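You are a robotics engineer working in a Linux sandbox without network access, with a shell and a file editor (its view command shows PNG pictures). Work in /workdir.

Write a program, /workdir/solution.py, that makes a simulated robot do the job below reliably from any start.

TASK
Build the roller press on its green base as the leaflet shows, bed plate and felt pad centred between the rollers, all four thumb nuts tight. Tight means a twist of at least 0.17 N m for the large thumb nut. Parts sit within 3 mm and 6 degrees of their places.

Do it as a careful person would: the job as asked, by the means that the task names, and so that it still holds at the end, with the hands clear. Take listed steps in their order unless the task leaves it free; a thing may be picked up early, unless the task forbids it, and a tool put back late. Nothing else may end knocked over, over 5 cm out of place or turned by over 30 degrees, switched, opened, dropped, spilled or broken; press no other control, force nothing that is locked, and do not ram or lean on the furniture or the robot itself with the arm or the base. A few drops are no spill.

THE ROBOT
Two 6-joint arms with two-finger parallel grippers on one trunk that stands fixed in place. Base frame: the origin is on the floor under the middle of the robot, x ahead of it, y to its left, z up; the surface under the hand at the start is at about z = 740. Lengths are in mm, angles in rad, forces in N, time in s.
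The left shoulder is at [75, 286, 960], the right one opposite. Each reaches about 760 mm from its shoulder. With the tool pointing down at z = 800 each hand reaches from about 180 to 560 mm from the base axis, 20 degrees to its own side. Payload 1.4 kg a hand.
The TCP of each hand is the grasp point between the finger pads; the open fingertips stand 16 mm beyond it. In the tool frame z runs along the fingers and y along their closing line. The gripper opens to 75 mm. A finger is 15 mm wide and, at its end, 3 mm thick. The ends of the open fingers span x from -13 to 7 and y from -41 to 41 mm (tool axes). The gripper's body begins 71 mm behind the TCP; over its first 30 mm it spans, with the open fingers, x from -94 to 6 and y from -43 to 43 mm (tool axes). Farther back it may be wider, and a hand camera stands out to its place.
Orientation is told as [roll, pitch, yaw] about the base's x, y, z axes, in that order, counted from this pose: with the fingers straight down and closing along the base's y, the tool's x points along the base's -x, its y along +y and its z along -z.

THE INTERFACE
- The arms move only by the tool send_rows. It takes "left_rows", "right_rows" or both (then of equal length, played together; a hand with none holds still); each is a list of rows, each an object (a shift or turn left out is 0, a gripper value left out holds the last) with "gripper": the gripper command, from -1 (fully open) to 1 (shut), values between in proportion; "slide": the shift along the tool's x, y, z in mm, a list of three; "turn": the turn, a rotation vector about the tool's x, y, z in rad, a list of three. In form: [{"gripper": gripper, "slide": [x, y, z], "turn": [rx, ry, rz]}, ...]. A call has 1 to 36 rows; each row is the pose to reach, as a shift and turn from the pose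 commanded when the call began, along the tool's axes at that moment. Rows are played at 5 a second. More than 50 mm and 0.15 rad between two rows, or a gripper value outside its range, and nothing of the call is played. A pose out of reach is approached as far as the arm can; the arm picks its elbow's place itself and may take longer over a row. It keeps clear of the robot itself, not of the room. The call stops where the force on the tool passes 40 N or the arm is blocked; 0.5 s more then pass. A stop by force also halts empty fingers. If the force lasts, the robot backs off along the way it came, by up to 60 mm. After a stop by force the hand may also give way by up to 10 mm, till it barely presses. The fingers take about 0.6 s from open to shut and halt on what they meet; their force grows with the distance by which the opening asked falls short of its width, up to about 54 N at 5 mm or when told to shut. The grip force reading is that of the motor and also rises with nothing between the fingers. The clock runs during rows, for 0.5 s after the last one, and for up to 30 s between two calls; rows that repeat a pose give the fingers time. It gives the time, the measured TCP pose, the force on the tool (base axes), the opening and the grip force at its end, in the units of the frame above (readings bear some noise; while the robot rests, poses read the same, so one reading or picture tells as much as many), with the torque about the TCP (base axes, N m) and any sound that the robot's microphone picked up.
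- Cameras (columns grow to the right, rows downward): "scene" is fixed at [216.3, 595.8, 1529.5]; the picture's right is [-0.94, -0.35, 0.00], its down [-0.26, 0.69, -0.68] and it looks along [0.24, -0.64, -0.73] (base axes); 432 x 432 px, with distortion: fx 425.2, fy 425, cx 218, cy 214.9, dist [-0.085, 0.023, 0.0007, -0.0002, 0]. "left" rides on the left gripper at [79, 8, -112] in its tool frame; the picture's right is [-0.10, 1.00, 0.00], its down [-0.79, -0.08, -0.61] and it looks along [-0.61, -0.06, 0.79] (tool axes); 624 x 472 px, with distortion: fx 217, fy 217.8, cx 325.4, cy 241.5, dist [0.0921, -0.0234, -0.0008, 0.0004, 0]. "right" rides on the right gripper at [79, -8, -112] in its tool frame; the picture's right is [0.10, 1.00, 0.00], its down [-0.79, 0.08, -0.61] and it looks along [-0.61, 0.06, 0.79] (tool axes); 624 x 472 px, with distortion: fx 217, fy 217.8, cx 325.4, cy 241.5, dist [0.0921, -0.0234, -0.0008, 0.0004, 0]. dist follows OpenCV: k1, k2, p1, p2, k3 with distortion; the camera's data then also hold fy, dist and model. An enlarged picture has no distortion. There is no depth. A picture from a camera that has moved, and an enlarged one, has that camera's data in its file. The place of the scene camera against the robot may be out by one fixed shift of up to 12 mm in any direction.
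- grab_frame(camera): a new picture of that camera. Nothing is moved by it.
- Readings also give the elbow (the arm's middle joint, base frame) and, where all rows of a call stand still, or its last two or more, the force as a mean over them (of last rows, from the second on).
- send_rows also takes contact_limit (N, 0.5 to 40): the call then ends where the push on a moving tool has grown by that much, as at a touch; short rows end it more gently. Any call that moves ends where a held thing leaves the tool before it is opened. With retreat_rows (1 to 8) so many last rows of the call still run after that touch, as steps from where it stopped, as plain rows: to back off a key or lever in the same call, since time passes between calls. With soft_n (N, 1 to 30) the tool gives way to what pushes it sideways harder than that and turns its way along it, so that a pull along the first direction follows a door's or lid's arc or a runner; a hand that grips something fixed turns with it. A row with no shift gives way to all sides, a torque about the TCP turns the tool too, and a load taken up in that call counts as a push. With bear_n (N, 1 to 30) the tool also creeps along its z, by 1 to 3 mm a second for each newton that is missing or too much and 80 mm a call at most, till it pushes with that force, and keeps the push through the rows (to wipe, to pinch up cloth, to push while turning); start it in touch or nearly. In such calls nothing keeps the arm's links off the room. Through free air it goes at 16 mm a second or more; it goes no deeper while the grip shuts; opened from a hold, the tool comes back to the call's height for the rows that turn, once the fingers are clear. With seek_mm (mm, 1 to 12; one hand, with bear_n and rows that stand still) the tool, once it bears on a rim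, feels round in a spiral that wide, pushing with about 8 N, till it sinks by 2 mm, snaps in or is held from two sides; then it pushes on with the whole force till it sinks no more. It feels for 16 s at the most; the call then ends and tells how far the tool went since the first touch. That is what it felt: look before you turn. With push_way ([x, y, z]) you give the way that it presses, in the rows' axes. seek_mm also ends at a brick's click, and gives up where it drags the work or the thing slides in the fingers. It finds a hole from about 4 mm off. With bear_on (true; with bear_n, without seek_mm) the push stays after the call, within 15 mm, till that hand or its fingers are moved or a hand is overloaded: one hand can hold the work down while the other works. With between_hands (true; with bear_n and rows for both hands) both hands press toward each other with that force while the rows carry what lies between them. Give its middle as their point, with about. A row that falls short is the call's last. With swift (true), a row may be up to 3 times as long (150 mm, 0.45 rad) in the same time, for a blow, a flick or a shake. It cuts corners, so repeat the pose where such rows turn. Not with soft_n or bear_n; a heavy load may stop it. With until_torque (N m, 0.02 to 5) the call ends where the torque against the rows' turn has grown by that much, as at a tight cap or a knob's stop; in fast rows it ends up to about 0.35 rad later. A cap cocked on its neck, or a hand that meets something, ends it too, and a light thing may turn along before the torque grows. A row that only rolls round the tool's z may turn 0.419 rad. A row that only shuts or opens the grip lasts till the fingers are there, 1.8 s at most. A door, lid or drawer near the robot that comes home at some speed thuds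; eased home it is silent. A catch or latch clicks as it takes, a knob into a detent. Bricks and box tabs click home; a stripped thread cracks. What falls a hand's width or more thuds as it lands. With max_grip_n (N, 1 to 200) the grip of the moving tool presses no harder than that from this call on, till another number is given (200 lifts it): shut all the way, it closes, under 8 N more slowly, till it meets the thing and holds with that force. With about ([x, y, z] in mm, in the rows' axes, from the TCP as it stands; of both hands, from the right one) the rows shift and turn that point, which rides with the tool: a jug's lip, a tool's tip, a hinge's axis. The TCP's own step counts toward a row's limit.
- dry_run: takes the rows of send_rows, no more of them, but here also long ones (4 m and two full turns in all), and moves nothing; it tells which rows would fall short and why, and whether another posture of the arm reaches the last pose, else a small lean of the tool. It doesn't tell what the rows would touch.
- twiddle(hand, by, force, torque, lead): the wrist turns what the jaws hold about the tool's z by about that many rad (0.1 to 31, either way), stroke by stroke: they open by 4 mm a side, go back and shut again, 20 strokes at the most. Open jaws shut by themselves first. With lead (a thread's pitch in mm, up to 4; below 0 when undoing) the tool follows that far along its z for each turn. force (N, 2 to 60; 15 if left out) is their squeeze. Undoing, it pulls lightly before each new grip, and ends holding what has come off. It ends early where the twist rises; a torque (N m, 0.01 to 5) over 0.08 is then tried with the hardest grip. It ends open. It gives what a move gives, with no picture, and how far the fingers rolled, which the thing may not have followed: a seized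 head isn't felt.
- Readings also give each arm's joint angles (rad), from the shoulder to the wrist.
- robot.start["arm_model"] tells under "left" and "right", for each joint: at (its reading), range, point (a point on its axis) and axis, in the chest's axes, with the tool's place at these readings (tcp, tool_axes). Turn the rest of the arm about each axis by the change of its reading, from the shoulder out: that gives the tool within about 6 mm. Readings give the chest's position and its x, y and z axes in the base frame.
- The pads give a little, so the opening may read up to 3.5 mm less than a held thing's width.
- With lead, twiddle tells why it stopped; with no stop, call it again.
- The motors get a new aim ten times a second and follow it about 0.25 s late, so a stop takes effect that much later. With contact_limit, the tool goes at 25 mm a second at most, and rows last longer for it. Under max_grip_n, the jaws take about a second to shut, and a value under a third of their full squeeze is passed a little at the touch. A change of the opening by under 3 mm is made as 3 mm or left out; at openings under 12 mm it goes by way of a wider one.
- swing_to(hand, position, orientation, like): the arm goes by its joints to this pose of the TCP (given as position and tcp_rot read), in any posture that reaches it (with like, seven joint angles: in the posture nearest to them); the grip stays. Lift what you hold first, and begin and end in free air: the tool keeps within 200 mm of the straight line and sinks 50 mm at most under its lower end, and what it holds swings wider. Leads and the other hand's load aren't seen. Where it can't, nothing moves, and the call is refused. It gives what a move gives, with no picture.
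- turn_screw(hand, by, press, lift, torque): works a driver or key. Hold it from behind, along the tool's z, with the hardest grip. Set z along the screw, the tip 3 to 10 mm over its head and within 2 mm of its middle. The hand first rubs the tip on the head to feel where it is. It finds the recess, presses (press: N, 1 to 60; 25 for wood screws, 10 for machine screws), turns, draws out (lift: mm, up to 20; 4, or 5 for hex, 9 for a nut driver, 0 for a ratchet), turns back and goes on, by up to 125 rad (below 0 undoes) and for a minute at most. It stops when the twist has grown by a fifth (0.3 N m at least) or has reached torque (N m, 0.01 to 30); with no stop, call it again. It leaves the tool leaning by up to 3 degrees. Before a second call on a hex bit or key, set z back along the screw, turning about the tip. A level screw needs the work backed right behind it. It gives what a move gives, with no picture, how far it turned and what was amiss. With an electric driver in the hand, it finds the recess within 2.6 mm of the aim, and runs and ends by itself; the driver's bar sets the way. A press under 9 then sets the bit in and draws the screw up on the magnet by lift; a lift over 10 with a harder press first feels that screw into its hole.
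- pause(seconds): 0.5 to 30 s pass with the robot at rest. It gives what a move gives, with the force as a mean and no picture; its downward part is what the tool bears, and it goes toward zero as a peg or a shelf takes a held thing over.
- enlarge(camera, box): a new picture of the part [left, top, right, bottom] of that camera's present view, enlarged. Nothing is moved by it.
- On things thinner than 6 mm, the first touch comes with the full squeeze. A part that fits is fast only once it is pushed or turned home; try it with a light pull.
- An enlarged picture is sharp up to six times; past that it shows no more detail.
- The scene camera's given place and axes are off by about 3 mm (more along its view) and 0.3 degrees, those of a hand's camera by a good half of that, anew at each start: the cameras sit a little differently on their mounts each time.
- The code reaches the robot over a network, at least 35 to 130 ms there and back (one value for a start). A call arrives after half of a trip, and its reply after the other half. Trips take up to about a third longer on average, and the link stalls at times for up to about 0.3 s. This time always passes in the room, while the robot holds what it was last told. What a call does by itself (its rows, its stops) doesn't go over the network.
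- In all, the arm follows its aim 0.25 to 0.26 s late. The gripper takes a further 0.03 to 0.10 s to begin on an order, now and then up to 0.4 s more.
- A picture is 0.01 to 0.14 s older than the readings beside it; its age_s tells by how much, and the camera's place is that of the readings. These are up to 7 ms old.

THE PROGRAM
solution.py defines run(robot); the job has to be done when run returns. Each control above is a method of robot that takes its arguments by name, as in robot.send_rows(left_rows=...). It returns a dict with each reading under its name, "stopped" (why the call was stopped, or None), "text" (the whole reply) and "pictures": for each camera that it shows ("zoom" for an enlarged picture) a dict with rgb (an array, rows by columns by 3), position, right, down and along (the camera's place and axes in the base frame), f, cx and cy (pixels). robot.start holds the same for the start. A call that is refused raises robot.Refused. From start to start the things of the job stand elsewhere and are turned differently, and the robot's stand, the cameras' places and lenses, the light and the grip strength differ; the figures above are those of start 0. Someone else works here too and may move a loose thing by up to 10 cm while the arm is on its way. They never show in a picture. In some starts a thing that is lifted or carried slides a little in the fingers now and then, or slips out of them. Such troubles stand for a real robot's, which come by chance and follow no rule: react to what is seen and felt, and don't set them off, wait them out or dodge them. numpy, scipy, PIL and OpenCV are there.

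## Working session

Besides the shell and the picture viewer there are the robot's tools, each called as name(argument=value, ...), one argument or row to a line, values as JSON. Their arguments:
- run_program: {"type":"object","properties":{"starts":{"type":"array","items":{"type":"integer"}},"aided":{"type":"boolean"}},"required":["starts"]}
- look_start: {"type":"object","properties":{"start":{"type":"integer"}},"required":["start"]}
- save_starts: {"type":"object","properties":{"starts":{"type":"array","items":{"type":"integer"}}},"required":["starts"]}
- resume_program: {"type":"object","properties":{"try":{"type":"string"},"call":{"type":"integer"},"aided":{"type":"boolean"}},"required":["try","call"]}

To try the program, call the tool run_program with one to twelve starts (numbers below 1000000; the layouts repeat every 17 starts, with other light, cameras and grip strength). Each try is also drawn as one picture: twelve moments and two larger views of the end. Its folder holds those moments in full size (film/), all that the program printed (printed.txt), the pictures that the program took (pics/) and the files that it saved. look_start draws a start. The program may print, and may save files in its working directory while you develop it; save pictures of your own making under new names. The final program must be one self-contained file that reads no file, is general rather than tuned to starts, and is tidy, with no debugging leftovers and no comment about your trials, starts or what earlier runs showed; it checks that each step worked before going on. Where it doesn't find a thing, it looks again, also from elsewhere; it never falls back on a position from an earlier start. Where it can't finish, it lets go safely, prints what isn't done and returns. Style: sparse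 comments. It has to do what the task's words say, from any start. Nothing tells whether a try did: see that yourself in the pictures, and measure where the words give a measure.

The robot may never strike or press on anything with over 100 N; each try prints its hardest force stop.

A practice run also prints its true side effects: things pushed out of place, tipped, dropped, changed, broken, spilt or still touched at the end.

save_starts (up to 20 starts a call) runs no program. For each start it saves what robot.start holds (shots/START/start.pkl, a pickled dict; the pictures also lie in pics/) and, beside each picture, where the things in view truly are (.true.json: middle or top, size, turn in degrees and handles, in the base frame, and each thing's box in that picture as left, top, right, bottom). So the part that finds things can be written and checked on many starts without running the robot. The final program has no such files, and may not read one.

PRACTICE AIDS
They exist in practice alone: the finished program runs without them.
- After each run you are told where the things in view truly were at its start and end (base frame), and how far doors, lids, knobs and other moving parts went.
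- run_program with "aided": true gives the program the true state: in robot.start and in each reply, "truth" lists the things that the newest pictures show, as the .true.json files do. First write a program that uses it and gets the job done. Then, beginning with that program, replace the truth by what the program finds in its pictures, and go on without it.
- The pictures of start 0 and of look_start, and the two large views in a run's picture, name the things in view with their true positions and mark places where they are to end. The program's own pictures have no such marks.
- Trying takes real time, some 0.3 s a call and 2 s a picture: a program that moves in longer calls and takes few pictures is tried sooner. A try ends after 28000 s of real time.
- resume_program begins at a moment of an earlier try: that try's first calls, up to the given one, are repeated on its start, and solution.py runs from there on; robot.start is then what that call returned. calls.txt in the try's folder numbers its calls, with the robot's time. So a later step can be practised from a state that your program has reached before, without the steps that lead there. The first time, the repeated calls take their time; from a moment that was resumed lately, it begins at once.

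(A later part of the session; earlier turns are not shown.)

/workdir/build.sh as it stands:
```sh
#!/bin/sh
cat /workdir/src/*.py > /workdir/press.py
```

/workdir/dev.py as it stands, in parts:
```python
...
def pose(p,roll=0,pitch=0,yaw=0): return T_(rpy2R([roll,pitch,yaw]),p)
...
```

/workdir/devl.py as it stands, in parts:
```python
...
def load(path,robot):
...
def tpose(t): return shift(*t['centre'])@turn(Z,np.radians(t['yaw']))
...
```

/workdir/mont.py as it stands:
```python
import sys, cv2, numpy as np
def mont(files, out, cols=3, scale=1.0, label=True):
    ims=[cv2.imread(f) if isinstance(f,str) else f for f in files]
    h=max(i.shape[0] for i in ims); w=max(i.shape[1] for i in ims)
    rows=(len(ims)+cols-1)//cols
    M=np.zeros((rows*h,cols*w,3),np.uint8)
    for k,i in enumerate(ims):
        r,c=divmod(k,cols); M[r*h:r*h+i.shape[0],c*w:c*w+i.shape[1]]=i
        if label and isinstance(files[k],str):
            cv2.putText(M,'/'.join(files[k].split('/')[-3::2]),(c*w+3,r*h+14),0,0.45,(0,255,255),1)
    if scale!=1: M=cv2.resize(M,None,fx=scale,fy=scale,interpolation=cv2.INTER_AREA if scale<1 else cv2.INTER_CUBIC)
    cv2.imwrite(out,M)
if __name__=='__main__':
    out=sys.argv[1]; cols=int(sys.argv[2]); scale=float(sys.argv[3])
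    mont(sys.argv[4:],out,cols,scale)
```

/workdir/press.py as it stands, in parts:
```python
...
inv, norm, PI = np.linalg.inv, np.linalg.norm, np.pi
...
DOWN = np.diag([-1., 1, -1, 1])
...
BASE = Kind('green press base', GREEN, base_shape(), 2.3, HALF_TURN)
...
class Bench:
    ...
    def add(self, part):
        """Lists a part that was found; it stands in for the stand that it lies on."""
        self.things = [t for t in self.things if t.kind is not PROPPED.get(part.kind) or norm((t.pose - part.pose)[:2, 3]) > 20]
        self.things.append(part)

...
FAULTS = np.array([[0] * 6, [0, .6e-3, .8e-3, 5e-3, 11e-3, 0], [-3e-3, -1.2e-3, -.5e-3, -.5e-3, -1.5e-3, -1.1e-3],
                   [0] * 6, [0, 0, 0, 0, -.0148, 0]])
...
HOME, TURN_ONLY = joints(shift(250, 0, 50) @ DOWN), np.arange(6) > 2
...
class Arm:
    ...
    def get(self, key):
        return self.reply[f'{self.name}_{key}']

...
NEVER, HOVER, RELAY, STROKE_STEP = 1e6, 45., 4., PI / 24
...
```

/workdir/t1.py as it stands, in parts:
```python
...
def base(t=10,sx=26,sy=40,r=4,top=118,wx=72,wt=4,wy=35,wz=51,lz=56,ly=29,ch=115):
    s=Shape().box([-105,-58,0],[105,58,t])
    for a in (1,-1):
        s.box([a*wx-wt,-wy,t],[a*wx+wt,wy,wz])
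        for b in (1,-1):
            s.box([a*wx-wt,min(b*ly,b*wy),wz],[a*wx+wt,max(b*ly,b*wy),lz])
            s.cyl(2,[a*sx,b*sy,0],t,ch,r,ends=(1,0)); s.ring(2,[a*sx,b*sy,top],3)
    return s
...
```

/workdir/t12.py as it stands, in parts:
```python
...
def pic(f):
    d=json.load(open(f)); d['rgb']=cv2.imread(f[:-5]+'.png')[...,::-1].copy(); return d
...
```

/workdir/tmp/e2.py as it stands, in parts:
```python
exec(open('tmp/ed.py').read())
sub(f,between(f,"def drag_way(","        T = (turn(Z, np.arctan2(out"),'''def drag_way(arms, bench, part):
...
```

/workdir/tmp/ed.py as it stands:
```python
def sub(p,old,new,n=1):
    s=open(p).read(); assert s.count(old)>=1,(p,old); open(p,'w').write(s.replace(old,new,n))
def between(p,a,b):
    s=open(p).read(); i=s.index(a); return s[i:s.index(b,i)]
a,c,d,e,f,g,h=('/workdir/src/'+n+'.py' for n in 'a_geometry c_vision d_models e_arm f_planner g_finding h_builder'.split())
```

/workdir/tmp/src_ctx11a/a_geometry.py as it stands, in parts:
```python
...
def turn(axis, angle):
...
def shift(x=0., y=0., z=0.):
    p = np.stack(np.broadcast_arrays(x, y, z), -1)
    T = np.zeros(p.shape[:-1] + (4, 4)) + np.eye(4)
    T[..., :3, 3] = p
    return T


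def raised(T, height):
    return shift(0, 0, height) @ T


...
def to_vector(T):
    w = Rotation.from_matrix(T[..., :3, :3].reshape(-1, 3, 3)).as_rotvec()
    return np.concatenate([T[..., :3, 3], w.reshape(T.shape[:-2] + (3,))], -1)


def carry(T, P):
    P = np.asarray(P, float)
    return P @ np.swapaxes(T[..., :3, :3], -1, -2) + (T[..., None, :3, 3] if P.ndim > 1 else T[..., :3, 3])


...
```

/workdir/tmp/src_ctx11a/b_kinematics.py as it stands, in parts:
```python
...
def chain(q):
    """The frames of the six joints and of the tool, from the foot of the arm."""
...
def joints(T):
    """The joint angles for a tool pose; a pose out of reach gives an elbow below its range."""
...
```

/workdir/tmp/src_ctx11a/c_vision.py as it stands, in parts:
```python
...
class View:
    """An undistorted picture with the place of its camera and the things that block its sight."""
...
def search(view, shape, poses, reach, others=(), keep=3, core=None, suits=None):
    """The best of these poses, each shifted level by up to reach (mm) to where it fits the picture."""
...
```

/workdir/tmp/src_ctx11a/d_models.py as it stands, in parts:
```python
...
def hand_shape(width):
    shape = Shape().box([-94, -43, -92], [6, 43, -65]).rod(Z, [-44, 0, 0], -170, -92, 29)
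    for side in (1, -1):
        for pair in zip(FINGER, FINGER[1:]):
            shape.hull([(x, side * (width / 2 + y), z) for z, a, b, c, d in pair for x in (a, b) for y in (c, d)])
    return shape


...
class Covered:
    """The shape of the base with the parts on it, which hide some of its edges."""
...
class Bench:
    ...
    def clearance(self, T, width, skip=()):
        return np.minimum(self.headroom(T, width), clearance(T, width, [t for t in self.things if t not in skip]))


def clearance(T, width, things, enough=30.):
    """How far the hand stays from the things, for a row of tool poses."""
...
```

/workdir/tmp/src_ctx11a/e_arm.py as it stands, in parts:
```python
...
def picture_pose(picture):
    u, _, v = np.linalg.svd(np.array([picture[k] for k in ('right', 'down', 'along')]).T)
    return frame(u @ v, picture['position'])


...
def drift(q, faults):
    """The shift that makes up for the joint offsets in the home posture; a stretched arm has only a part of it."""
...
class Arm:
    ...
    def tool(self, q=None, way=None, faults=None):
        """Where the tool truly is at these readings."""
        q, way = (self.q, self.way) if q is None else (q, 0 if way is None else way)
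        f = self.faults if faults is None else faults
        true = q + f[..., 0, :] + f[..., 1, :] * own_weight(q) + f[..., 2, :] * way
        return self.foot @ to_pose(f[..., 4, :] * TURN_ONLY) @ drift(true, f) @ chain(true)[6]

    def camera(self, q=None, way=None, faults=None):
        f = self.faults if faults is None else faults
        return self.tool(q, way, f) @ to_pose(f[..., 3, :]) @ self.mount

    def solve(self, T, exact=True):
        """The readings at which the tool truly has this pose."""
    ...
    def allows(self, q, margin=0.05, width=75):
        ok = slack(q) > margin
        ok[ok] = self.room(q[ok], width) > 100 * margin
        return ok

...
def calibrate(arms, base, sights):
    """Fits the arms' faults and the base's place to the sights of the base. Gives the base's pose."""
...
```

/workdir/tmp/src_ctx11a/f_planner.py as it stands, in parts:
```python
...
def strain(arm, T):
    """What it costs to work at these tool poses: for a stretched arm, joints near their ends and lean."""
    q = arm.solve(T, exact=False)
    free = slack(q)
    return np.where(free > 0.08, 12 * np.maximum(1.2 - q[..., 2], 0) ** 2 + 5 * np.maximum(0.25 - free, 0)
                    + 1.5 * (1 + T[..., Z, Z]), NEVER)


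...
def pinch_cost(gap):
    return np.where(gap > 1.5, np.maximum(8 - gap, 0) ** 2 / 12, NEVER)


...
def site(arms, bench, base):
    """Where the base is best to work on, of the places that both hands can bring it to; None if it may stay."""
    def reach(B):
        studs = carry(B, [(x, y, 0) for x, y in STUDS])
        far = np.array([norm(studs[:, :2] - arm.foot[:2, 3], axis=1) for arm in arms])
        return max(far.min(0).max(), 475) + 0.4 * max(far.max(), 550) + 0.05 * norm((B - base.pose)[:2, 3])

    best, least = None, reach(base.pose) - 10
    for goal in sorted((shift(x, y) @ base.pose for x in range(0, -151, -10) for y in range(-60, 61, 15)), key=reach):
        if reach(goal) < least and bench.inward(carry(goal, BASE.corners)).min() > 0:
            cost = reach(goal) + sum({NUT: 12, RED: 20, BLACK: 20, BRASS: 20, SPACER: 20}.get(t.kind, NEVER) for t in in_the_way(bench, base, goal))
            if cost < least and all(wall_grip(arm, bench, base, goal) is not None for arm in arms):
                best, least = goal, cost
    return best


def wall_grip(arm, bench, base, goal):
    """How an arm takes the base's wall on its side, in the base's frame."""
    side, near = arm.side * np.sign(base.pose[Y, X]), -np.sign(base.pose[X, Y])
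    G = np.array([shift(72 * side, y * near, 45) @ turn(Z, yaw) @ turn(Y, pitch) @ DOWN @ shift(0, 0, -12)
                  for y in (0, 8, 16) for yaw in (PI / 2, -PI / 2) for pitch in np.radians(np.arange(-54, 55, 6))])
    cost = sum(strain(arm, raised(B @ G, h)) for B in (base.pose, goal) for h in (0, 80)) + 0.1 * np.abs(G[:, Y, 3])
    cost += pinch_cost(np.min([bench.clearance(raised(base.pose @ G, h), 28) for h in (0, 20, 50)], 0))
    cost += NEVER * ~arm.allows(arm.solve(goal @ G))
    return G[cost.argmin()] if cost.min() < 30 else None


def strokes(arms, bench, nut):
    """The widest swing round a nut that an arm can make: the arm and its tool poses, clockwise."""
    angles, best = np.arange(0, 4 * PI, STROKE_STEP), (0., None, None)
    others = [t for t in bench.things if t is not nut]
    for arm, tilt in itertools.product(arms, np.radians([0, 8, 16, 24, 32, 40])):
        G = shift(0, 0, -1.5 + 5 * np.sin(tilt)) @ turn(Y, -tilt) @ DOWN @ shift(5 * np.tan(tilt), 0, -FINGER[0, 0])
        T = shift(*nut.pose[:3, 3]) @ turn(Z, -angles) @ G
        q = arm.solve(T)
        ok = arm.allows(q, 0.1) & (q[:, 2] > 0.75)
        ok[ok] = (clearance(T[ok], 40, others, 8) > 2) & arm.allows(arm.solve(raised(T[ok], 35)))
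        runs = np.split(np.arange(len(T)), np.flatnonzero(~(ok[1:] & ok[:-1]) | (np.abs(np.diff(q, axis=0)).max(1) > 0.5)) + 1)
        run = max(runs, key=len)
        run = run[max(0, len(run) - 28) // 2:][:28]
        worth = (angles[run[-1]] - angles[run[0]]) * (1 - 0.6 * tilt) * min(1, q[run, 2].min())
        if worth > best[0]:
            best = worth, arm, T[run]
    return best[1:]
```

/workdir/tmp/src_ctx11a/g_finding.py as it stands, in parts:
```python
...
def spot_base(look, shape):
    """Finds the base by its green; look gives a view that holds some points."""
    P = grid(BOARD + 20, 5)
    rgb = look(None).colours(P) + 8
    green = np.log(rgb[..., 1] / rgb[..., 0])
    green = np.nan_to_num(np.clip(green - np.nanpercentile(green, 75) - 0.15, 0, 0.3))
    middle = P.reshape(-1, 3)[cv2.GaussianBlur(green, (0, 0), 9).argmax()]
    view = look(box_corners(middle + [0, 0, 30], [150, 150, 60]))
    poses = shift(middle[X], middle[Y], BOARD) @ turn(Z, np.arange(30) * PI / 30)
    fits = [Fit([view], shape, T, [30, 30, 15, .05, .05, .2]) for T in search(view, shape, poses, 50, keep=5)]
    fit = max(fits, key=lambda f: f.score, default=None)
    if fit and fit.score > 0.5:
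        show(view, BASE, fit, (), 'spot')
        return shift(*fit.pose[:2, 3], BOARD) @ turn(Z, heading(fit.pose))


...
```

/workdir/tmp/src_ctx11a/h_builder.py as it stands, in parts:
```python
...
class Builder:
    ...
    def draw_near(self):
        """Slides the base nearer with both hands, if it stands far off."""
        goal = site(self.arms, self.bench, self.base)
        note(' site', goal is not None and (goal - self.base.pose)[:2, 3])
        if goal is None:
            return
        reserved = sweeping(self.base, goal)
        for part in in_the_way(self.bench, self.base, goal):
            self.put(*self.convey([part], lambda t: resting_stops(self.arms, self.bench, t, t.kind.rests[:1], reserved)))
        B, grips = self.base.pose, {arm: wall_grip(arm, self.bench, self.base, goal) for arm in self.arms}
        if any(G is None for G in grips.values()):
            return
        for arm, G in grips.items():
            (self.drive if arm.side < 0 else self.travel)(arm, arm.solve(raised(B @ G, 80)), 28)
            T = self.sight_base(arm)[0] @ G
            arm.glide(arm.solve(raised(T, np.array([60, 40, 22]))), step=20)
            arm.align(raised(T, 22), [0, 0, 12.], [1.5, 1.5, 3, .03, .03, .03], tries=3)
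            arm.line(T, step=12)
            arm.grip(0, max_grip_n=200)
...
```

```bash
cd /workdir; grep -E "TROUBLE|DONE|GAVE|FINAL|USED|FREEPULL|REFOUND|CHECKED|HAND|misses|site|slid|DESYNC|SOUND|Trace|Error" runs/045_start11/log.txt | cut -c1-200; grep -A70 'STEP tighten' runs/045_start11/log.txt | grep -E "pull|stroke|swing|STOPPED|TRUTH" | cut -c1-140 | head -64
```

```text
 misses 2.96 [452.9  90.6 749. ] 1.57
 site [-60.   0.]
 TROUBLE the fingers missed the wall of the base
 site [-60.   0.]
 TROUBLE the fingers missed the wall of the base
 site [-60.   0.]
 TROUBLE the fingers missed the wall of the base
 site [-60.   0.]
 TROUBLE the fingers missed the wall of the base
 TROUBLE the black saddle slipped out of the fingers
 TROUBLE the white spacer does not go to its seat
 TROUBLE the white spacer does not go to its seat
FREEPULL 0.11
FREEPULL 0.11
FREEPULL 0.13
FREEPULL 0.11
FREEPULL 0.11
FREEPULL 0.09
FREEPULL 0.1
FREEPULL 0.09
FREEPULL 0.11
FREEPULL 0.09
FREEPULL 0.09
FREEPULL 0.09
DONE 2884.0
FINAL 16 [(np.float64(2.0), 'hard felt', [2.0, 0.0, 0.0], 0), (np.float64(1.4), 'white spa', [-1.0, 1.0, 0.0], 0), (np.float64(1.0), 'white spa', [0.0, 1.0, 0.0], 0)]
Traceback (most recent call last):
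USED 479 s 309 MB
     pull [0.07, 0.09, 0.11] [7.7, -4.6, 1.8] [ -5.8 -23.9  13.9  -4.5  10.2   8.7]
     pull [0.0, 0.03, 0.03] [5.4, -3.8, 0.8] [ -1.7 -23.6  12.8  -4.5  13.6  12.4]
     pull [-0.07, 0.08, 0.09] [7.2, -4.5, 1.1] [ -2.4 -26.4  16.6  -6.2  15.4  12.4]
     pull [-0.08, -0.03, 0.07] [6.2, -4.2, 0.7] [ -1.5 -29.   20.9  -9.9  18.2  16.2]
     pull [-0.02, 0.02, 0.09] [7.0, -5.4, 1.8] [ -0.6 -23.7  11.6  -2.4  20.7  11.6]
     pull [0.02, 0.08, 0.07] [6.5, -3.6, 1.2] [  2.8 -27.3  17.4  -6.2  22.4   9.3]
     pull [-0.07, -0.02, 0.09] [6.2, -3.9, 0.4] [  3.5 -31.7  25.6 -14.1  25.8  19.8]
     pull [-0.06, -0.23, 0.11] [5.8, -3.6, 0.2] [  1.4 -34.9  30.9 -16.8  20.1  15.1]
     pull [0.09, 0.02, 0.1] [3.1, -2.5, 0.4] [  6.4 -22.7  13.4 -11.7  20.8  11.5]
     pull [0.03, -0.15, 0.07] [4.3, -2.9, 0.4] [  4.5 -24.9  17.  -15.1  17.   11.7]
     pull [0.08, 0.04, 0.06] [3.0, -2.0, 0.3] [  4.5 -24.   15.3 -13.6  16.3   9.2]
     pull [0.08, -0.07, 0.11] [1.7, -1.4, -0.6] [  4.1  -1.   -0.4 -12.8  15.3  12.7]
     pull [0.05, -0.04, 0.06] [-4.6, 1.3, -3.7] [  3.7  -0.7 -15.7  -1.5  14.7  14.4]
     pull [0.06, -0.02, 0.07] [-1.5, 0.8, -3.0] [  4.9   2.4 -20.4  13.5  17.8  14.1]
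     pull [-0.06, -0.04, 0.09] [-3.8, 1.6, -0.6] [ 5.1 15.6 -4.3 -1.8 17.1 14.3]
     pull [0.03, 0.05, 0.07] [6.0, -3.5, -0.3] [  5.  -22.7  13.3 -10.5  17.8  16.7]
     pull [-0.14, 0.21, 0.04] [-6.2, 2.6, -0.1] [ -9.7  29.6 -26.9  20.6 -29.4  17.6]
     pull [-0.07, 0.24, 0.1] [-6.5, 2.3, -0.2] [ -7.5  25.3 -18.5  13.3 -12.2  18.7]
     pull [-0.13, -0.06, 0.09] [-7.8, 3.2, 0.1] [-3.9 19.5 -6.3  2.5  4.1  9.1]
     pull [-0.08, 0.06, 0.04] [-7.7, 4.0, 0.3] [-4.  18.1 -2.6 -1.6 10.5  9.9]
     pull [-0.02, 0.03, 0.09] [-8.5, 2.5, 0.6] [ 1.4 18.4 -3.9  0.3 13.5 10.8]
     pull [0.09, 0.25, 0.11] [-6.9, 2.8, -0.6] [ -2.   26.9 -19.7  14.8  14.1  20.4]
     pull [0.11, 0.27, 0.13] [-5.2, 2.6, 0.0] [ -1.3  24.8 -15.2  11.   16.2  18.2]
     pull [0.12, 0.3, 0.09] [-7.1, 2.5, 0.6] [ -0.9  31.  -27.1  21.5  16.3  18.9]
 strokes left 2.62 24
    stroke 2.62 -1.38 [-0.6 -1.5  6.4] [0.09, 0.12, 0.04] 0
    stroke 5.24 -1.22 [-0.6 -2.3  4.1] [0.1, 0.1, 0.08] 0
    stroke 7.85 0.47 [-0.6 -1.9  3.5] [0.04, 0.15, 0.11] 0
    stroke 10.47 0.22 [-0.6 -1.6  3.7] [0.11, 0.17, 0.09] 0
    stroke 13.09 -0.16 [-0.4 -1.8  3.6] [0.13, 0.24, 0.03] 0
    stroke 15.71 -0.15 [-0.6 -1.8  2.8] [0.16, 0.24, 0.07] 0
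    stroke 18.33 -0.13 [-0.5 -1.7  2.8] [0.14, 0.22, 0.12] 0
    stroke 20.94 0.31 [-0.8 -1.8  1.5] [0.12, 0.21, 0.06] 0
    stroke 23.56 0.74 [-0.5 -1.4  1.4] [0.13, 0.24, 0.06] 0
    stroke 26.18 -0.0 [-0.5 -1.5  1.9] [0.16, 0.22, 0.09] 0
    stroke 28.8 -0.13 [-0.5 -2.   0.7] [0.12, 0.18, 0.11] 0
    stroke 31.42 -0.09 [-0.5 -1.8  0.9] [0.07, 0.18, 0.11] 0
    stroke 34.03 -0.37 [-0.7 -1.9  0.7] [0.15, 0.2, 0.09] 0
    stroke 36.65 0.32 [-0.4 -1.3  0.2] [0.15, 0.25, 0.1] 0
  STOPPED stopped in row 9 (left hand): the torque grew by the amount asked; the [-0.5  0.8  1.2  0.9  0.2  0.7] []
    stroke 38.62 -0.06 [ 0.8 -5.   0.7] [0.04, -0.11, -0.27] 0
  swing left False [-0.5  0.3  3.4  0.1 -0.2 -0.5]
     pull [-0.08, -0.08, 0.4] [6.4, -4.7, 1.4] [ -0.4 -25.4  19.1 -19.   16.4  50.4]
     pull [0.01, -0.03, 0.36] [5.9, -4.7, 1.4] [ -1.7 -20.5   9.1  -8.7  16.2  38.4]
     pull [-0.02, 0.0, 0.25] [5.5, -3.7, 1.2] [ -0.1 -30.4  27.1 -23.6  17.5  27.3]
     pull [-0.02, -0.08, 0.19] [6.1, -4.8, 1.8] [  2.8 -28.4  24.2 -19.6  17.8  23.9]
     pull [-0.06, -0.06, 0.26] [5.1, -3.9, 2.0] [  0.6 -28.3  23.  -18.5  24.4  32.9]
     pull [0.04, -0.07, 0.52] [4.6, -4.7, 2.4] [  2.1 -26.8  19.9 -17.6  23.9  48.5]
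    stroke 39.01 -0.46 [2.  1.  0.1] [0.04, -0.07, 0.52] 1
     pull [-0.12, -0.12, 0.4] [5.6, -5.0, 1.6] [ -4.7 -28.3  21.4 -19.5  17.   49.4]
     pull [-0.02, -0.07, 0.44] [6.0, -4.3, 1.4] [ -1.  -28.9  22.1 -19.4  18.6  45.2]
     pull [0.02, -0.01, 0.36] [5.7, -4.1, 1.1] [ -0.  -34.5  32.3 -27.8  24.   40.7]
     pull [-0.04, -0.07, 0.28] [6.4, -5.2, 0.5] [  2.8 -30.5  23.6 -18.4  25.1  35.7]
     pull [-0.01, -0.06, 0.3] [5.7, -4.0, 1.2] [  1.1 -29.   20.2 -13.1  29.6  30.2]
     pull [-0.09, -0.18, 0.06] [-8.7, 3.0, 0.8] [ -6.5  20.8  -8.7 -10.  -19.8   8.7]
     pull [-0.01, 0.35, 0.09] [-3.5, 1.4, -1.4] [ -6.5   4.4 -17.2  -4.7 -19.6  15.7]
     pull [-0.06, 0.37, 0.07] [-6.5, 3.0, -0.7] [ -6.2  23.6 -13.   -7.7 -19.3  13.7]
     pull [-0.02, 0.04, 0.08] [-7.7, 4.1, 0.4] [ -5.6  18.4  -3.6 -14.4 -17.4  10.3]
     pull [0.13, 0.31, 0.11] [-0.6, -1.2, 0.5] [ -2.3   0.   12.6  -8.9 -17.2  14. ]
     pull [0.07, 0.3, 0.04] [-6.1, 2.1, -0.3] [ -5.7  22.4 -11.7  -6.4 -17.7   9.4]
     pull [0.01, 0.1, 0.04] [-8.7, 2.9, -0.2] [ -5.   17.5  -3.  -14.3 -15.8  16.1]
     pull [0.13, 0.28, 0.05] [2.7, -2.8, -0.4] [ -1.8 -21.4  13.7  -9.1 -14.1  12.5]
     pull [-0.11, -0.02, 0.11] [-4.7, 2.7, 0.5] [ -6.6  23.1 -10.9  12.6  -7.   13.8]
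     pull [-0.07, 0.14, 0.1] [-1.4, 1.1, 0.3] [ -5.9  25.4 -15.1   7.1  -4.6  15.9]
```

View /workdir/runs/045_start11/film.png

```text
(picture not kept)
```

```bash
cd /workdir && tail -22 runs/045_start11/log.txt | cut -c1-200; grep -A32 -m1 'STEP draw_near' runs/045_start11/log.txt | cut -c1-170; grep -A28 -m1 'STEP draw_near' runs/044_start11/log.txt | cut -c1-170
```

```text
  sheet [-1.5  0.1 65. ] 0.01
     TRUTH centre [ 2.  0. 65.] 0.0 0
   measure 0.91 0.86 129.41 [-0.141 -0.046 -0.003] [ 0.  0. -0.]
  sheet [-0.6 -0.7 59. ] -0.0
     TRUTH centre [ 0.  1. 59.] 0.0 0
CHECKPOINT s18c call 1571
DONE 2884.0
  swing left False [-1.2  2.8 -3.6  4.8  0.3  0.7]
  swing right False [0. 0. 2. 2. 0. 0.]
FINAL 16 [(np.float64(2.0), 'hard felt', [2.0, 0.0, 0.0], 0), (np.float64(1.4), 'white spa', [-1.0, 1.0, 0.0], 0), (np.float64(1.0), 'white spa', [0.0, 1.0, 0.0], 0)]
Traceback (most recent call last):
  File "/workdir/devl.py", line 152, in run
    try: f(robot)
         ~^^^^^^^
  File "solution.py", line 22, in run
    B=b.base.pose; b.find_base(); log('REFOUND',to_vector(inv(B)@b.base.pose)); b.check_base(); log('CHECKED',to_vector(inv(B)@b.base.pose))
                   ~~~~~~~~~~~^^
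  File "/workdir/press.py", line 1700, in find_base
    raise Trouble('the base is nowhere to be seen')
press.Trouble: the base is nowhere to be seen

USED 479 s 309 MB
STEP draw_near  396.7
 site [-60.   0.]
   base 0.77 [-0.3 -0.4 -0. ] [-0.001  0.    -0.001]
      align [-1.2 -0.8 -0.6  2.1  3.8 -2.3] 1.0 [ -2.  20.  14. -10.  12.  -0.] [ 0.  0. -2. -0. -1.  0.]
   base 0.8 [ 2.5 -0.6  1.8] [-0.003  0.001  0.007]
  STOPPED a pose was out of reach [0.7 1.  0.9 1.2 0.2 0.7] ['right hand out of reach, approached as far as the arm can: row 3 (row 3: the arm would meet the other arm; s
      align [  0.9   1.3 -26.1   1.2  -5.5  -1.9] 8.7 [-2.  5.  7. -3.  0. -4.] [ 2. -5. -7.  3.  0.  5.]
         step [   0.     0.   103.8 -112.     0.     5.1]
  STOPPED a pose was out of reach [0.7 1.  0.9 1.1 0.2 0.7] ['right hand out of reach, approached as far as the arm can: row 3 (row 3: the arm would meet the other arm; s
      align [ -0.8   0.2 -22.8   2.1   2.9 -12.9] 7.6 [-2.  5. 10. -6.  0. -6.] [  2.  -5. -10.   6.   0.   6.]
         step [  0.    0.   90.4 -90.3   0.   13.1]
  STOPPED a pose was out of reach [0.7 1.  0.9 1.1 0.2 0.7] ['right hand out of reach, approached as far as the arm can: row 1 (row 1: the arm would meet the other arm; s
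      align [ -1.7   0.8 -22.8  -0.4   2.5 -11.4] 7.7 [-2.  5. 10. -6.  0. -6.] [  2.  -5. -10.   6.   0.   6.]
         step [  0.    0.   90.6 -89.3  -5.3  13.4]
  STOPPED a pose was out of reach [0.7 1.  0.9 1.1 0.2 0.7] ['right hand out of reach, approached as far as the arm can: row 3 (row 3: the arm would meet the other arm; s
      align [ -2.6   1.9 -22.9   9.7   9.5  -6.3] 8.0 [-2.  5. 10. -6.  5. -6.] [  2.  -5. -10.   6.  -5.   6.]
  STOPPED a pose was out of reach [0.7 1.  0.9 1.1 0.2 0.7] ['right hand out of reach, approached as far as the arm can: row 1 (row 1: the arm would meet the other arm; s
 TROUBLE the fingers missed the wall of the base
STEP draw_near  421.2
  STOPPED a pose was out of reach [-0.4  0.6  1.7  0.5 -0.1 -0.2] ['left hand out of reach, approached as far as the arm can: row 1 (row 1: the arm would meet the other a
 site [-60.   0.]
  swing right False [ -2.5  10.4 -10.8   4.6   1.7  -6.5]
  swing left False [ 0.   0.1  2.6 -0.   1.2  0. ]
   base 0.78 [-0.4 -0.3 -0.1] [-0.     0.     0.001]
      align [-0.5  1.4 -0.5  1.8  1.9  1.4] 1.0 [ -3.  19.  16. -11.  12.  -9.] [ 2. -1. -1. -2. -1.  1.]
   base 0.82 [ 2.3 -0.7  1.4] [-0.004 -0.     0.007]
      align [-2.6  0.8 -3.1 -8.9  3.6  1.8] 2.1 [-1. 21. 12. -8.  5. -6.] [ 2.  2. -2. -1.  0.  2.]
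         step [  0.    7.2   0.    0.  -12.5  -3.4]
      align [  0.3  -1.5  -2.2 -17.2  -4.   -0.8] 1.4 [ -2.  28.  -0.   4. -12. -13.] [ 2.  2. -8. -1. -0.  2.]
  STOPPED a pose was out of reach [0.7 1.  1.  1.  0.2 0.7] ['right hand out of reach, approached as far as the arm can: row 1 (row 1: the arm would meet the other arm; s
 TROUBLE the fingers missed the wall of the base
STEP draw_near  453.4
 site [-60.   0.]
STEP draw_near  262.6
 site [-60.   0.]
   base 0.8 [ 0.3 -0.3 -0. ] [ 0.  0. -0.]
      align [-1.1 -2.1 -1.4 -2.8  7.7 -6.1] 1.7 [ -2.  22.  12.  -9. -10.  -9.] [ 0.  2. -4.  1.  3.  1.]
         step [ 0.   0.   0.   0.  13.8  5. ]
      align [-0.4  0.7 -1.  12.1  2.7 -1.2] 0.8 [-1. -0.  1. -0. 10. 12.] [ 0.  2. -4.  1.  1.  1.]
   base 0.25 [ 2.9  6.7 -4.3] [ 0.004 -0.     0.007]
   base 0.49 [ 3.4 15.1  0.4] [-0.004  0.005  0.007]
 TROUBLE the base is not where it was
STEP draw_near  280.1
  STOPPED a pose was out of reach [-0.4  0.6  1.7  0.6 -0.1 -0.2] ['left hand out of reach, approached as far as the arm can: row 3 (row 3: the arm would meet the other a
  swing right False [  0.8  -2.6 -16.9   4.   -1.3  -0.5]
  swing left False [-0.1 -0.7  3.5  5.2 -1.6 -1.8]
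 site [-60.   0.]
   base 0.78 [0.5 0.1 0.4] [-0.001 -0.     0.   ]
      align [-1.  -1.1  0.1  4.1  0.2 -4.2] 1.0 [ -7.  19.  15. -10.   9.  -9.] [ 0. -1. -2. -1. -2.  1.]
   base 0.81 [ 0.8  0.5 -0.3] [ 0.003  0.001 -0.001]
      align [-1.6  1.5 -0.2 -1.4  3.6 -0.5] 1.5 [ 6. 21. 11. -6. 13.  5.] [ 0.  1. -5.  3.  0.  0.]
         step [  0.    0.    0.    3.  -11.8   3.4]
      align [ 0.8  0.7  1.6 -3.2 -6.6 -1.8] 0.9 [  1.  -1.   2.   7. -14.   7.] [ 0.  1. -5. -0. -1. -2.]
   base 0.78 [-0.3  2.   0.3] [0.002 0.    0.004]
 slid [-58.3   1.1]
CHECKPOINT s0d call 165
STEP deliver black saddle 338.1
 plan 3.45 [239.  245.4 762.5] l w14/38 9°/2.32>20°/1.78 d3
   refit 0.86 0.83 [-0.4  0.2  1. ] [-0.005 -0.004  0.001]
      align [-0.6 -0.6  1.6 -8.4  0.8 -3.7] 0.9 [ -5.  14.  15. -10.  10.  -8.] [ 0. -5. -1. -2. -1.  0.]
      align [ 0.3 -1.5 -0.2 -0.6  5.2 -4.9] 0.8 [-8. 22. 10. -7. -9. -0.] [ 0. -3. -5.  1.  0.  0.]
   gripped 13.7 53.8 [0.7 1.5 0.2] [ 0.001 -0.003 -0.001]
```

```bash
cd /workdir && cat > t30.py <<'E'
from devl import *
b=load('runs/045_start11/p.ck',None)
for a in b.arms: print(a.name,drift(HOME,a.faults)[:3,3],(a.faults[0]*1e3).round())
goal=site(b.arms,b.bench,b.base); B=b.base.pose
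for a in b.arms:
    G=wall_grip(a,b.bench,b.base,goal)
    for h in (0,45):
        q=a.solve(raised(B@G,h)); F=a.foot@np.array(chain(q))
        print(a.name,h,q.round(2),'tcp',F[6][:3,3].round(),'wrist',F[4][:3,3].round(),'j3',F[3][:3,3].round(),'elbow',F[2][:3,3].round(),'cam',carry(F[6],[90,0,-120]).round(),'body',carry(F[6],[[-44,43,-80],[-44,-43,-80]]).round().tolist())
D=pickle.load(open('tmp/calib044.pkl','rb'))
for s,d in D.items():
    b=load(f'runs/044_start{s}/p.ck',None); goal=site(b.arms,b.bench,b.base); B=b.base.pose
    if goal is None: continue
    F=[a.foot@np.array(chain(a.solve(B@wall_grip(a,b.bench,b.base,goal)))) for a in b.arms]
    print(s,'tcp',(F[0][6]-F[1][6])[:3,3].round(),'wrist',(F[0][4]-F[1][4])[:3,3].round(),'cam',(carry(F[0][6],[90,0,-120])-carry(F[1][6],[90,0,-120])).round(),'body',(carry(F[0][6],[-44,0,-80])-carry(F[1][6],[-44,0,-80])).round())
E
python t30.py; grep -c "meet the other" runs/04[2-5]*/log.txt | grep -v ":0"
```

```text
left [-2.94   6.909  0.154] [  10.   -0.   -1.   -6.   39. -108.]
right [-29.127  -0.963   4.199] [   1.    4.   -0. -110.   -8.  -52.]
left 0 [-0.37  0.61  1.74  0.5  -0.14 -0.24] tcp [453. 162. 806.] wrist [441. 152. 977.] j3 [ 421.  160. 1048.] elbow [ 219.  238. 1177.] cam [329. 168. 891.] body [[473.0, 197.0, 898.0], [464.0, 112.0, 892.0]]
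left 45 [-0.37  0.53  1.66  0.65 -0.14 -0.24] tcp [453. 162. 851.] wrist [ 441.  152. 1022.] j3 [ 421.  160. 1093.] elbow [ 203.  244. 1188.] cam [330. 169. 936.] body [[473.0, 198.0, 943.0], [465.0, 112.0, 938.0]]
right 0 [0.67 1.02 0.98 0.99 0.19 0.7 ] tcp [450.   5. 804.] wrist [454.  14. 976.] j3 [ 446.    7. 1049.] elbow [ 252. -147. 1097.] cam [335.  16. 899.] body [[476.0, 52.0, 889.0], [472.0, -34.0, 894.0]]
right 45 [0.67 0.98 0.88 1.13 0.19 0.7 ] tcp [448.   5. 849.] wrist [ 452.   13. 1021.] j3 [ 444.    7. 1094.] elbow [ 247. -151. 1107.] cam [333.  15. 944.] body [[474.0, 51.0, 935.0], [470.0, -35.0, 939.0]]
0 tcp [-13. 144.  12.] wrist [-18. 151.   8.] cam [-13. 145.   6.] body [-16. 148.  10.]
2 tcp [  3. 140.  13.] wrist [ 96. 143.  49.] cam [ 29. 138.  96.] body [ 55. 142.  19.]
12 tcp [ -3. 123.  19.] wrist [ 82. 124.  58.] cam [ 17. 128.  98.] body [ 46. 123.  29.]
14 tcp [ 10. 142.  10.] wrist [105. 144.  47.] cam [ 36. 138.  95.] body [ 64. 144.  17.]
16 tcp [  8. 130.  13.] wrist [100. 129.  52.] cam [ 31. 135.  97.] body [ 60. 128.  21.]
15 tcp [-11. 137.   6.] wrist [ 83. 154.  45.] cam [ 13. 146.  93.] body [ 43. 146.  14.]
4 tcp [-35. 128.  -7.] wrist [-25. 132.  -7.] cam [-31. 133.  -0.] body [-30. 129.  -8.]
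7 tcp [ 12. 140.   2.] wrist [114. 133.  40.] cam [ 41. 139.  92.] body [ 69. 136.   8.]
8 tcp [ 21. 148.   1.] wrist [ 26. 145.   1.] cam [ 23. 144.   5.] body [ 24. 147.   1.]
9 tcp [ 30. 127.  -5.] wrist [122. 133.  35.] cam [ 53. 115.  80.] body [ 82. 133.   4.]
11 tcp [-12. 148.  18.] wrist [ 76. 130.  49.] cam [ 15. 149.  96.] body [ 37. 137.  23.]
runs/044_start11/log.txt:1
runs/044_start4/log.txt:2
runs/045_start11/log.txt:19
```

```bash
cd /workdir && python - <<'E'
exec(open('tmp/ed.py').read())
sub(f,between(f,"def wall_grip(","def strokes("),'''def wall_grips(arms, bench, base, goal):
    """How the arms take the walls on their sides, in the base's frame, with the wrists well apart."""
    choices, costs, wrists = [], [], []
    for arm in arms:
        side, near = arm.side * np.sign(base.pose[Y, X]), -np.sign(base.pose[X, Y])
        G = np.array([shift(72 * side, y * near, 45) @ turn(Z, yaw) @ turn(Y, pitch) @ DOWN @ shift(0, 0, -12)
                      for y in (0, 8, 16) for yaw in (PI / 2, -PI / 2) for pitch in np.radians(np.arange(-54, 55, 6))])
        cost = sum(strain(arm, raised(B @ G, h)) for B in (base.pose, goal) for h in (0, 80)) + 0.1 * np.abs(G[:, Y, 3])
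        cost += pinch_cost(np.min([bench.clearance(raised(base.pose @ G, h), 28) for h in (0, 20, 50)], 0))
        choices.append(G)
        costs.append(np.where((cost < 30) & arm.allows(arm.solve(goal @ G)), cost, NEVER))
        wrists.append((arm.foot @ chain(arm.solve(base.pose @ G))[4])[:, :2, 3])
    total = np.add.outer(*costs) + 0.4 * np.maximum(165 - norm(wrists[0][:, None] - wrists[1], axis=2), 0)
    pair = np.unravel_index(total.argmin(), total.shape)
    return {arm: G[i] for arm, G, i in zip(arms, choices, pair) if total.min() < NEVER}


''')
sub(f,"all(wall_grip(arm, bench, base, goal) is not None for arm in arms)","wall_grips(arms, bench, base, goal)")
sub(h,'''{arm: wall_grip(arm, self.bench, self.base, goal) for arm in self.arms}
        if any(G is None for G in grips.values()):''','''wall_grips(self.arms, self.bench, self.base, goal)
        if not grips:''')
E
./build.sh; cat >> devl.py <<'E'

def renew(b,s):
    d=pickle.load(open('/workdir/tmp/calib044.pkl','rb'))[s]; A={a.name:a for a in b.arms}
    for a in b.arms: a.faults=FAULTS.copy()
    S=[(A[x[0]],)+x[1:] for x in d['sights']]; B=d['base']
    for n in range(1,len(S)+1): B,m=calibrate(b.arms,B,S[:n])
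    M=B@inv(d['base']); b.bench.board=M@b.bench.board
    for t in b.bench.things: t.pose=M@t.pose
    return b
E
cat > t30.py <<'E'
from devl import *
for s in (0,2,12,14,16,15,4,7,8,9,11,-1):
    b=renew(load(f'runs/044_start{s}/p.ck',None),s) if s>=0 else load('runs/045_start11/p.ck',None); t0=time.time(); goal=site(b.arms,b.bench,b.base); B=b.base.pose
    if goal is None: print(s,None); continue
    G=wall_grips(b.arms,b.bench,b.base,goal); Q=[a.solve(B@G[a]) for a in b.arms]
    F=[a.foot@np.array(chain(q)) for a,q in zip(b.arms,Q)]
    print(s,(goal-B)[:2,3],'wrist',(F[0][4]-F[1][4])[:3,3].round(),[(round(np.degrees(np.arctan2((B@G[a])[0,2],-(B@G[a])[2,2]))),round(G[a][1,3]),round(q[2],2),round(a.solve(raised(B@G[a],80))[2],2)) for a,q in zip(b.arms,Q)],round(time.time()-t0,1))
E
python t30.py 2>&1 | sed 's/np.float64//g'
```

```text
0 [-130.   60.] wrist [-58. 149. -26.] [(54, 26, (1.88), (1.8)), (36, 23, (1.54), (1.4))] 2.5
2 [-140.   30.] wrist [111. 143.  46.] [(18, 4, (1.0), (0.74)), (54, 26, (1.71), (1.63))] 2.5
12 [-120.   30.] wrist [109. 132.  46.] [(18, 4, (1.26), (1.03)), (54, 26, (1.54), (1.45))] 2.7
14 [-140.  -60.] wrist [114. 145.  43.] [(18, 4, (1.25), (1.05)), (54, 26, (1.28), (1.18))] 2.7
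16 [-130.   15.] wrist [114. 134.  47.] [(18, 4, (1.04), (0.79)), (54, 26, (1.71), (1.64))] 2.9
15 [-60.  15.] wrist [ 93. 157.  42.] [(18, 4, (1.58), (1.42)), (54, 26, (1.72), (1.64))] 3.0
4 [-60. -30.] wrist [ 87. 169.  37.] [(17, 4, (1.75), (1.59)), (53, 26, (2.01), (1.93))] 0.6
7 [-60. -15.] wrist [120. 138.  40.] [(18, 4, (1.58), (1.42)), (54, 26, (1.16), (1.05))] 2.8
8 [-50.  15.] wrist [129. 144.  39.] [(18, 4, (1.54), (1.37)), (54, 26, (2.13), (2.05))] 0.6
9 [-60. -30.] wrist [124. 135.  38.] [(18, 4, (1.88), (1.73)), (54, 26, (1.72), (1.63))] 2.0
11 [-60.   0.] wrist [ 98. 137.  49.] [(18, 4, (1.74), (1.58)), (54, 26, (1.84), (1.76))] 2.3
-1 [-60.   0.] wrist [ 97. 137.  49.] [(18, 4, (1.74), (1.58)), (54, 26, (1.84), (1.76))] 2.7
```

```bash
cd /workdir && ls runs/045_start11/pics | grep png | tail -18 | tr '\n' ' '; python mont.py tmp/m.png 4 0.55 $(ls runs/045_start11/pics/*.png | tail -14 | head -8)
```

```text
929_zoom.png 931_zoom.png 937_zoom.png 940_zoom.png 941_zoom.png 954_left.png 960_zoom.png 961_zoom.png 971_left.png 979_left.png 980_zoom.png 982_zoom.png 983_left.png 984_left.png 986_zoom.png 991_zoom.png 994_zoom.png 995_zoom.png 
```

View /workdir/tmp/m.png

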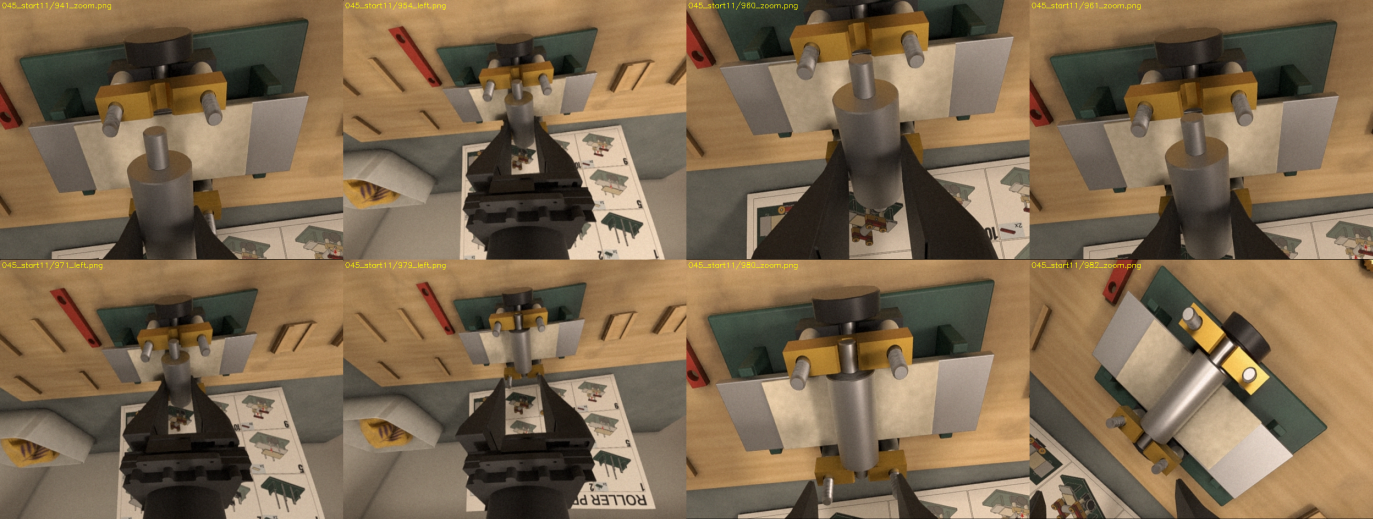

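```bash
cd /workdir && python mont.py tmp/m.png 4 0.5 $(ls -v runs/045_start11/pics/*.png | tail -14 | head -8)
```

```text
(no output)
```

View /workdir/tmp/m.png

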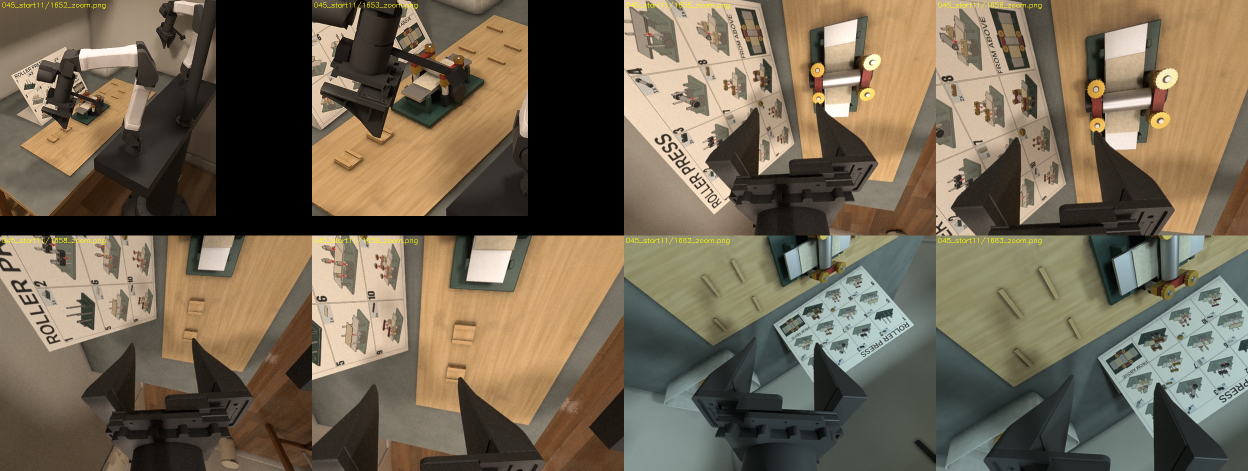

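```bash
cd /workdir && head -40 runs/045_start11/log.txt | grep -E "STEP|CHECK|calib" | tr '\n' ';' | sed 's/   */ /g'; echo; grep -c "  look" runs/045_start11/log.txt; python - <<'E'
exec(open('tmp/ed.py').read())
sub(g,'''    middle = P.reshape(-1, 3)[cv2.GaussianBlur(green, (0, 0), 9).argmax()]
''','''    peak = P.reshape(-1, 3)[cv2.GaussianBlur(green, (0, 0), 9).argmax()]
    near = norm(P - peak, axis=2) < 150
    middle = np.average(P[near], 0, green[near] ** 3 + 1e-9)
''')
sub(g,"search(view, shape, poses, 50, keep=5)","search(view, shape, poses, 70, keep=8)")
E
./build.sh; cat > t31.py <<'E'
from devl import *
from t12 import pic
press.show=lambda *a:None
b=load('runs/045_start11/s18c.ck',None); B=b.base.pose; sh=Covered(b.base,b.built)
import glob
fs=sorted(glob.glob('runs/045_start11/pics/16[5-9]?_zoom.json'))[-14:]
for k in range(0,14,2):
    V=[]
    for f in fs[k:k+2]:
        p=pic(f)
        if k==0: V.append(View(p,picture_pose(p))); continue
        arm=b.arms[k in (6,12)]; arm.q=joints(inv(arm.foot)@picture_pose(p)@inv(arm.mount)); V.append(View(p,arm.camera(),[(hand_shape(75),arm.tool(),1.5)]))
    def look(P):
        if P is not None: print('middle',(P.mean(0)-B[:3,3]).round(),end=' ')
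        return V[P is not None]
    t0=time.time(); P=spot_base(look,sh); print(k,P is not None and to_vector(inv(B)@P),round(time.time()-t0,1))
import json
for s in range(17):
    st=pickle.load(open(f'shots/{s}/start.pkl','rb'))
    fs=sorted(glob.glob(f'runs/04[2-5]_start{s}/pics/00?_zoom.json'))
    if not fs: continue
    d=os.path.dirname(fs[-1]); fs=[f for f in fs if f.startswith(d)][:2]; V=[View(p,picture_pose(p)) for p in map(pic,fs)]
    t=[t for f in glob.glob(f'shots/{s}/pics/*.true.json') for t in (lambda j:j if isinstance(j,list) else j.get('things',j))(json.load(open(f))) if 'base' in t['name']][0]; B=tpose(t)
    P=spot_base(look,BASE.shape); print(s,P is not None and (P-B)[:2,3].round())
E
python t31.py
```

```text
STEP find_base 3.1;CHECKPOINT s0find_base call 7;STEP calibrate 7.1; calib left 0.76; calib left 0.63; calib left 0.81; calib left 0.73; calib left 0.77; calib left 0.7; calib left 0.77; calib left 0.7; calib left 0.77; calib right 0.34; calib right 0.82; calib right 0.86; calib right 0.7; calib right 0.77; calib right 0.85; calib right 0.87; calib right 0.9; calib right 0.88; calib right 0.76;CHECKPOINT s0calibrate call 47;STEP survey 95.0;
26
middle [-26.  68.  50.] 0 [-2.379 -4.012  0.     0.     0.    -0.006] 1.1
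middle [ 55. -75.  50.] 2 False 1.2
middle [46. 53. 50.] 4 [ 0.932 -0.516  0.     0.     0.    -0.004] 1.0
middle [  7. -88.  50.] 6 False 1.1
middle [ 43. -62.  50.] 8 False 1.3
middle [-24.  40.  50.] 10 [ 0.287  0.043  0.     0.     0.    -0.004] 1.2
middle [ -8. -78.  50.] 12 [-2.082 -0.044  0.     0.     0.    -0.006] 1.3
middle [  8. -23.  -9.] 0 [ 1. -1.]
middle [  8. -19.  -9.] 2 [-0. -5.]
middle [ 23. -30.  -9.] 4 [0. 1.]
middle [ 6.  5. -9.] 7 [6. 3.]
middle [ 17. -40.  -9.] 8 [ 5. -3.]
middle [ 7. 31. -9.] 9 [ 2. -2.]
middle [-13.  30.  -9.] 11 False
middle [19. -9. -9.] 12 [3. 1.]
middle [22. 43. -9.] 14 [ 9. -4.]
middle [-37.  48.  -9.] 15 False
middle [ 3. 40. -9.] 16 [-1.  4.]
```

```bash
cd /workdir && grep -h "CHECKPOINT s0find_base" runs/044_*/log.txt | awk '{printf $4" "}'; sed -i 's/search(view, shape, poses, 70, keep=8)/search(view, shape, poses, 100, keep=10)/' src/g_finding.py; ./build.sh; python t31.py | cut -c1-90; awk '/STEP survey/,/CHECKPOINT s0survey/' runs/045_start11/log.txt | cut -c1-150 | grep -E "look|[0-9]\.[4-9][0-9] " | tail -42
```

```text
4 7 4 4 7 4 4 4 4 4 4 middle [-26.  68.  50.] 0 [-2.379 -4.012  0.     0.     0.    -0.006] 1.3
middle [ 55. -75.  50.] 2 False 1.4
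middle [46. 53. 50.] 4 [ 1.01  -0.654  0.     0.     0.    -0.004] 1.1
middle [  7. -88.  50.] 6 False 1.2
middle [ 43. -62.  50.] 8 False 1.5
middle [-24.  40.  50.] 10 [ 0.287  0.043  0.     0.     0.    -0.004] 1.5
middle [ -8. -78.  50.] 12 [-2.082 -0.044  0.     0.     0.    -0.006] 1.4
middle [  8. -23.  -9.] 0 [ 1. -1.]
middle [  8. -19.  -9.] 2 [-0. -5.]
middle [ 23. -30.  -9.] 4 [0. 1.]
middle [ 6.  5. -9.] 7 [6. 3.]
middle [ 17. -40.  -9.] 8 [ 5. -3.]
middle [ 7. 31. -9.] 9 [ 2. -2.]
middle [-13.  30.  -9.] 11 False
middle [19. -9. -9.] 12 [3. 1.]
middle [22. 43. -9.] 14 [ 9. -4.]
middle [-37.  48.  -9.] 15 False
middle [ 3. 40. -9.] 16 [-1.  4.]
    blob [467. 365.] 118 ['black s', 'white s', 'large t', 'drive r', 'plain s', 'press b', 'hard fe'] 0.62 plain steel roller
    blob [303. 183.] 39 ['large t'] 0.86 large thumb nut
  look [322.9 190.6 749. ] False ['black s', 'black s', 'drive r', 'press b', 'hard fe'] 14
    blob [303. 120.] 37 ['large t'] 0.82 large thumb nut
    blob [304.   9.] 36 ['large t'] 0.78 large thumb nut
    blob [303.  66.] 34 ['large t'] 0.72 large thumb nut
    blob [232. 140.] 48 ['black s'] 0.77 black saddle
  look [512.9 190.6 749. ] False ['black s', 'drive r', 'press b', 'hard fe', 'white s'] 10
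    blob [456. 279.] 181 ['black s', 'drive r', 'press b', 'hard fe'] 0.41 drive roller
    blob [615.  53.] 143 ['black s', 'white s', 'drive r', 'press b', 'hard fe'] 0.40 press bed plate
    blob [606. 197.] 175 ['drive r', 'press b', 'hard fe'] 0.41 press bed plate
  look [ 492.9 -229.4  749. ] False ['black s', 'drive r', 'press b', 'hard fe', 'white s'] 10
    blob [ 521. -178.] 224 ['black s', 'drive r', 'press b', 'hard fe'] 0.99 press bed plate
    blob [ 429. -153.] 142 ['white s', 'drive r', 'hard fe'] 0.80 hard felt pad
    blob [412. -55.] 81 ['red bar'] 0.96 red bar
    blob [ 307. -140.] 88 ['red bar'] 0.82 red bar
    blob [ 407. -246.] 29 ['white s'] 0.71 white spacer
    blob [ 453. -258.] 30 ['white s'] 0.84 white spacer
  look [ 322.9 -229.4  749. ] False ['black s', 'drive r', 'white s', 'white s'] 4
    blob [ 270. -231.] 30 ['white s'] 0.80 white spacer
    blob [ 276. -263.] 25 ['white s'] 0.81 white spacer
  look [322.9  -9.4 749. ] False ['black s', 'drive r'] 2
  look [512.9  -9.4 749. ] False ['black s', 'drive r'] 2
  look [467.8 273.2 774.6] True ['black s', 'drive r'] 2
    blob [468. 270.] 157 ['black s', 'drive r'] 0.61 drive roller
  look [512.9  -9.4 749. ] False ['black s'] 1
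  look [322.9  -9.4 749. ] False ['black s'] 1
  look [ 322.9 -229.4  749. ] False ['black s'] 1
  look [ 492.9 -229.4  749. ] False ['black s'] 1
  look [512.9 190.6 749. ] False ['black s'] 1
  look [322.9 190.6 749. ] False ['black s'] 1
  look [322.9 410.6 749. ] False ['black s'] 1
  look [492.9 410.6 749. ] False ['black s'] 1
  look [530. 430. 749.] True ['black s'] 1
  look [440. 430. 749.] True ['black s'] 1
  look [530. 340. 749.] True ['black s'] 1
  look [440. 340. 749.] True ['black s'] 1
  look [530. 520. 749.] True ['black s'] 1
  look [440. 520. 749.] True ['black s'] 1
  look [620. 430. 749.] True ['black s'] 1
  look [350. 430. 749.] True ['black s'] 1
    blob [252. 252.] 63 ['black s'] 0.75 black saddle
```

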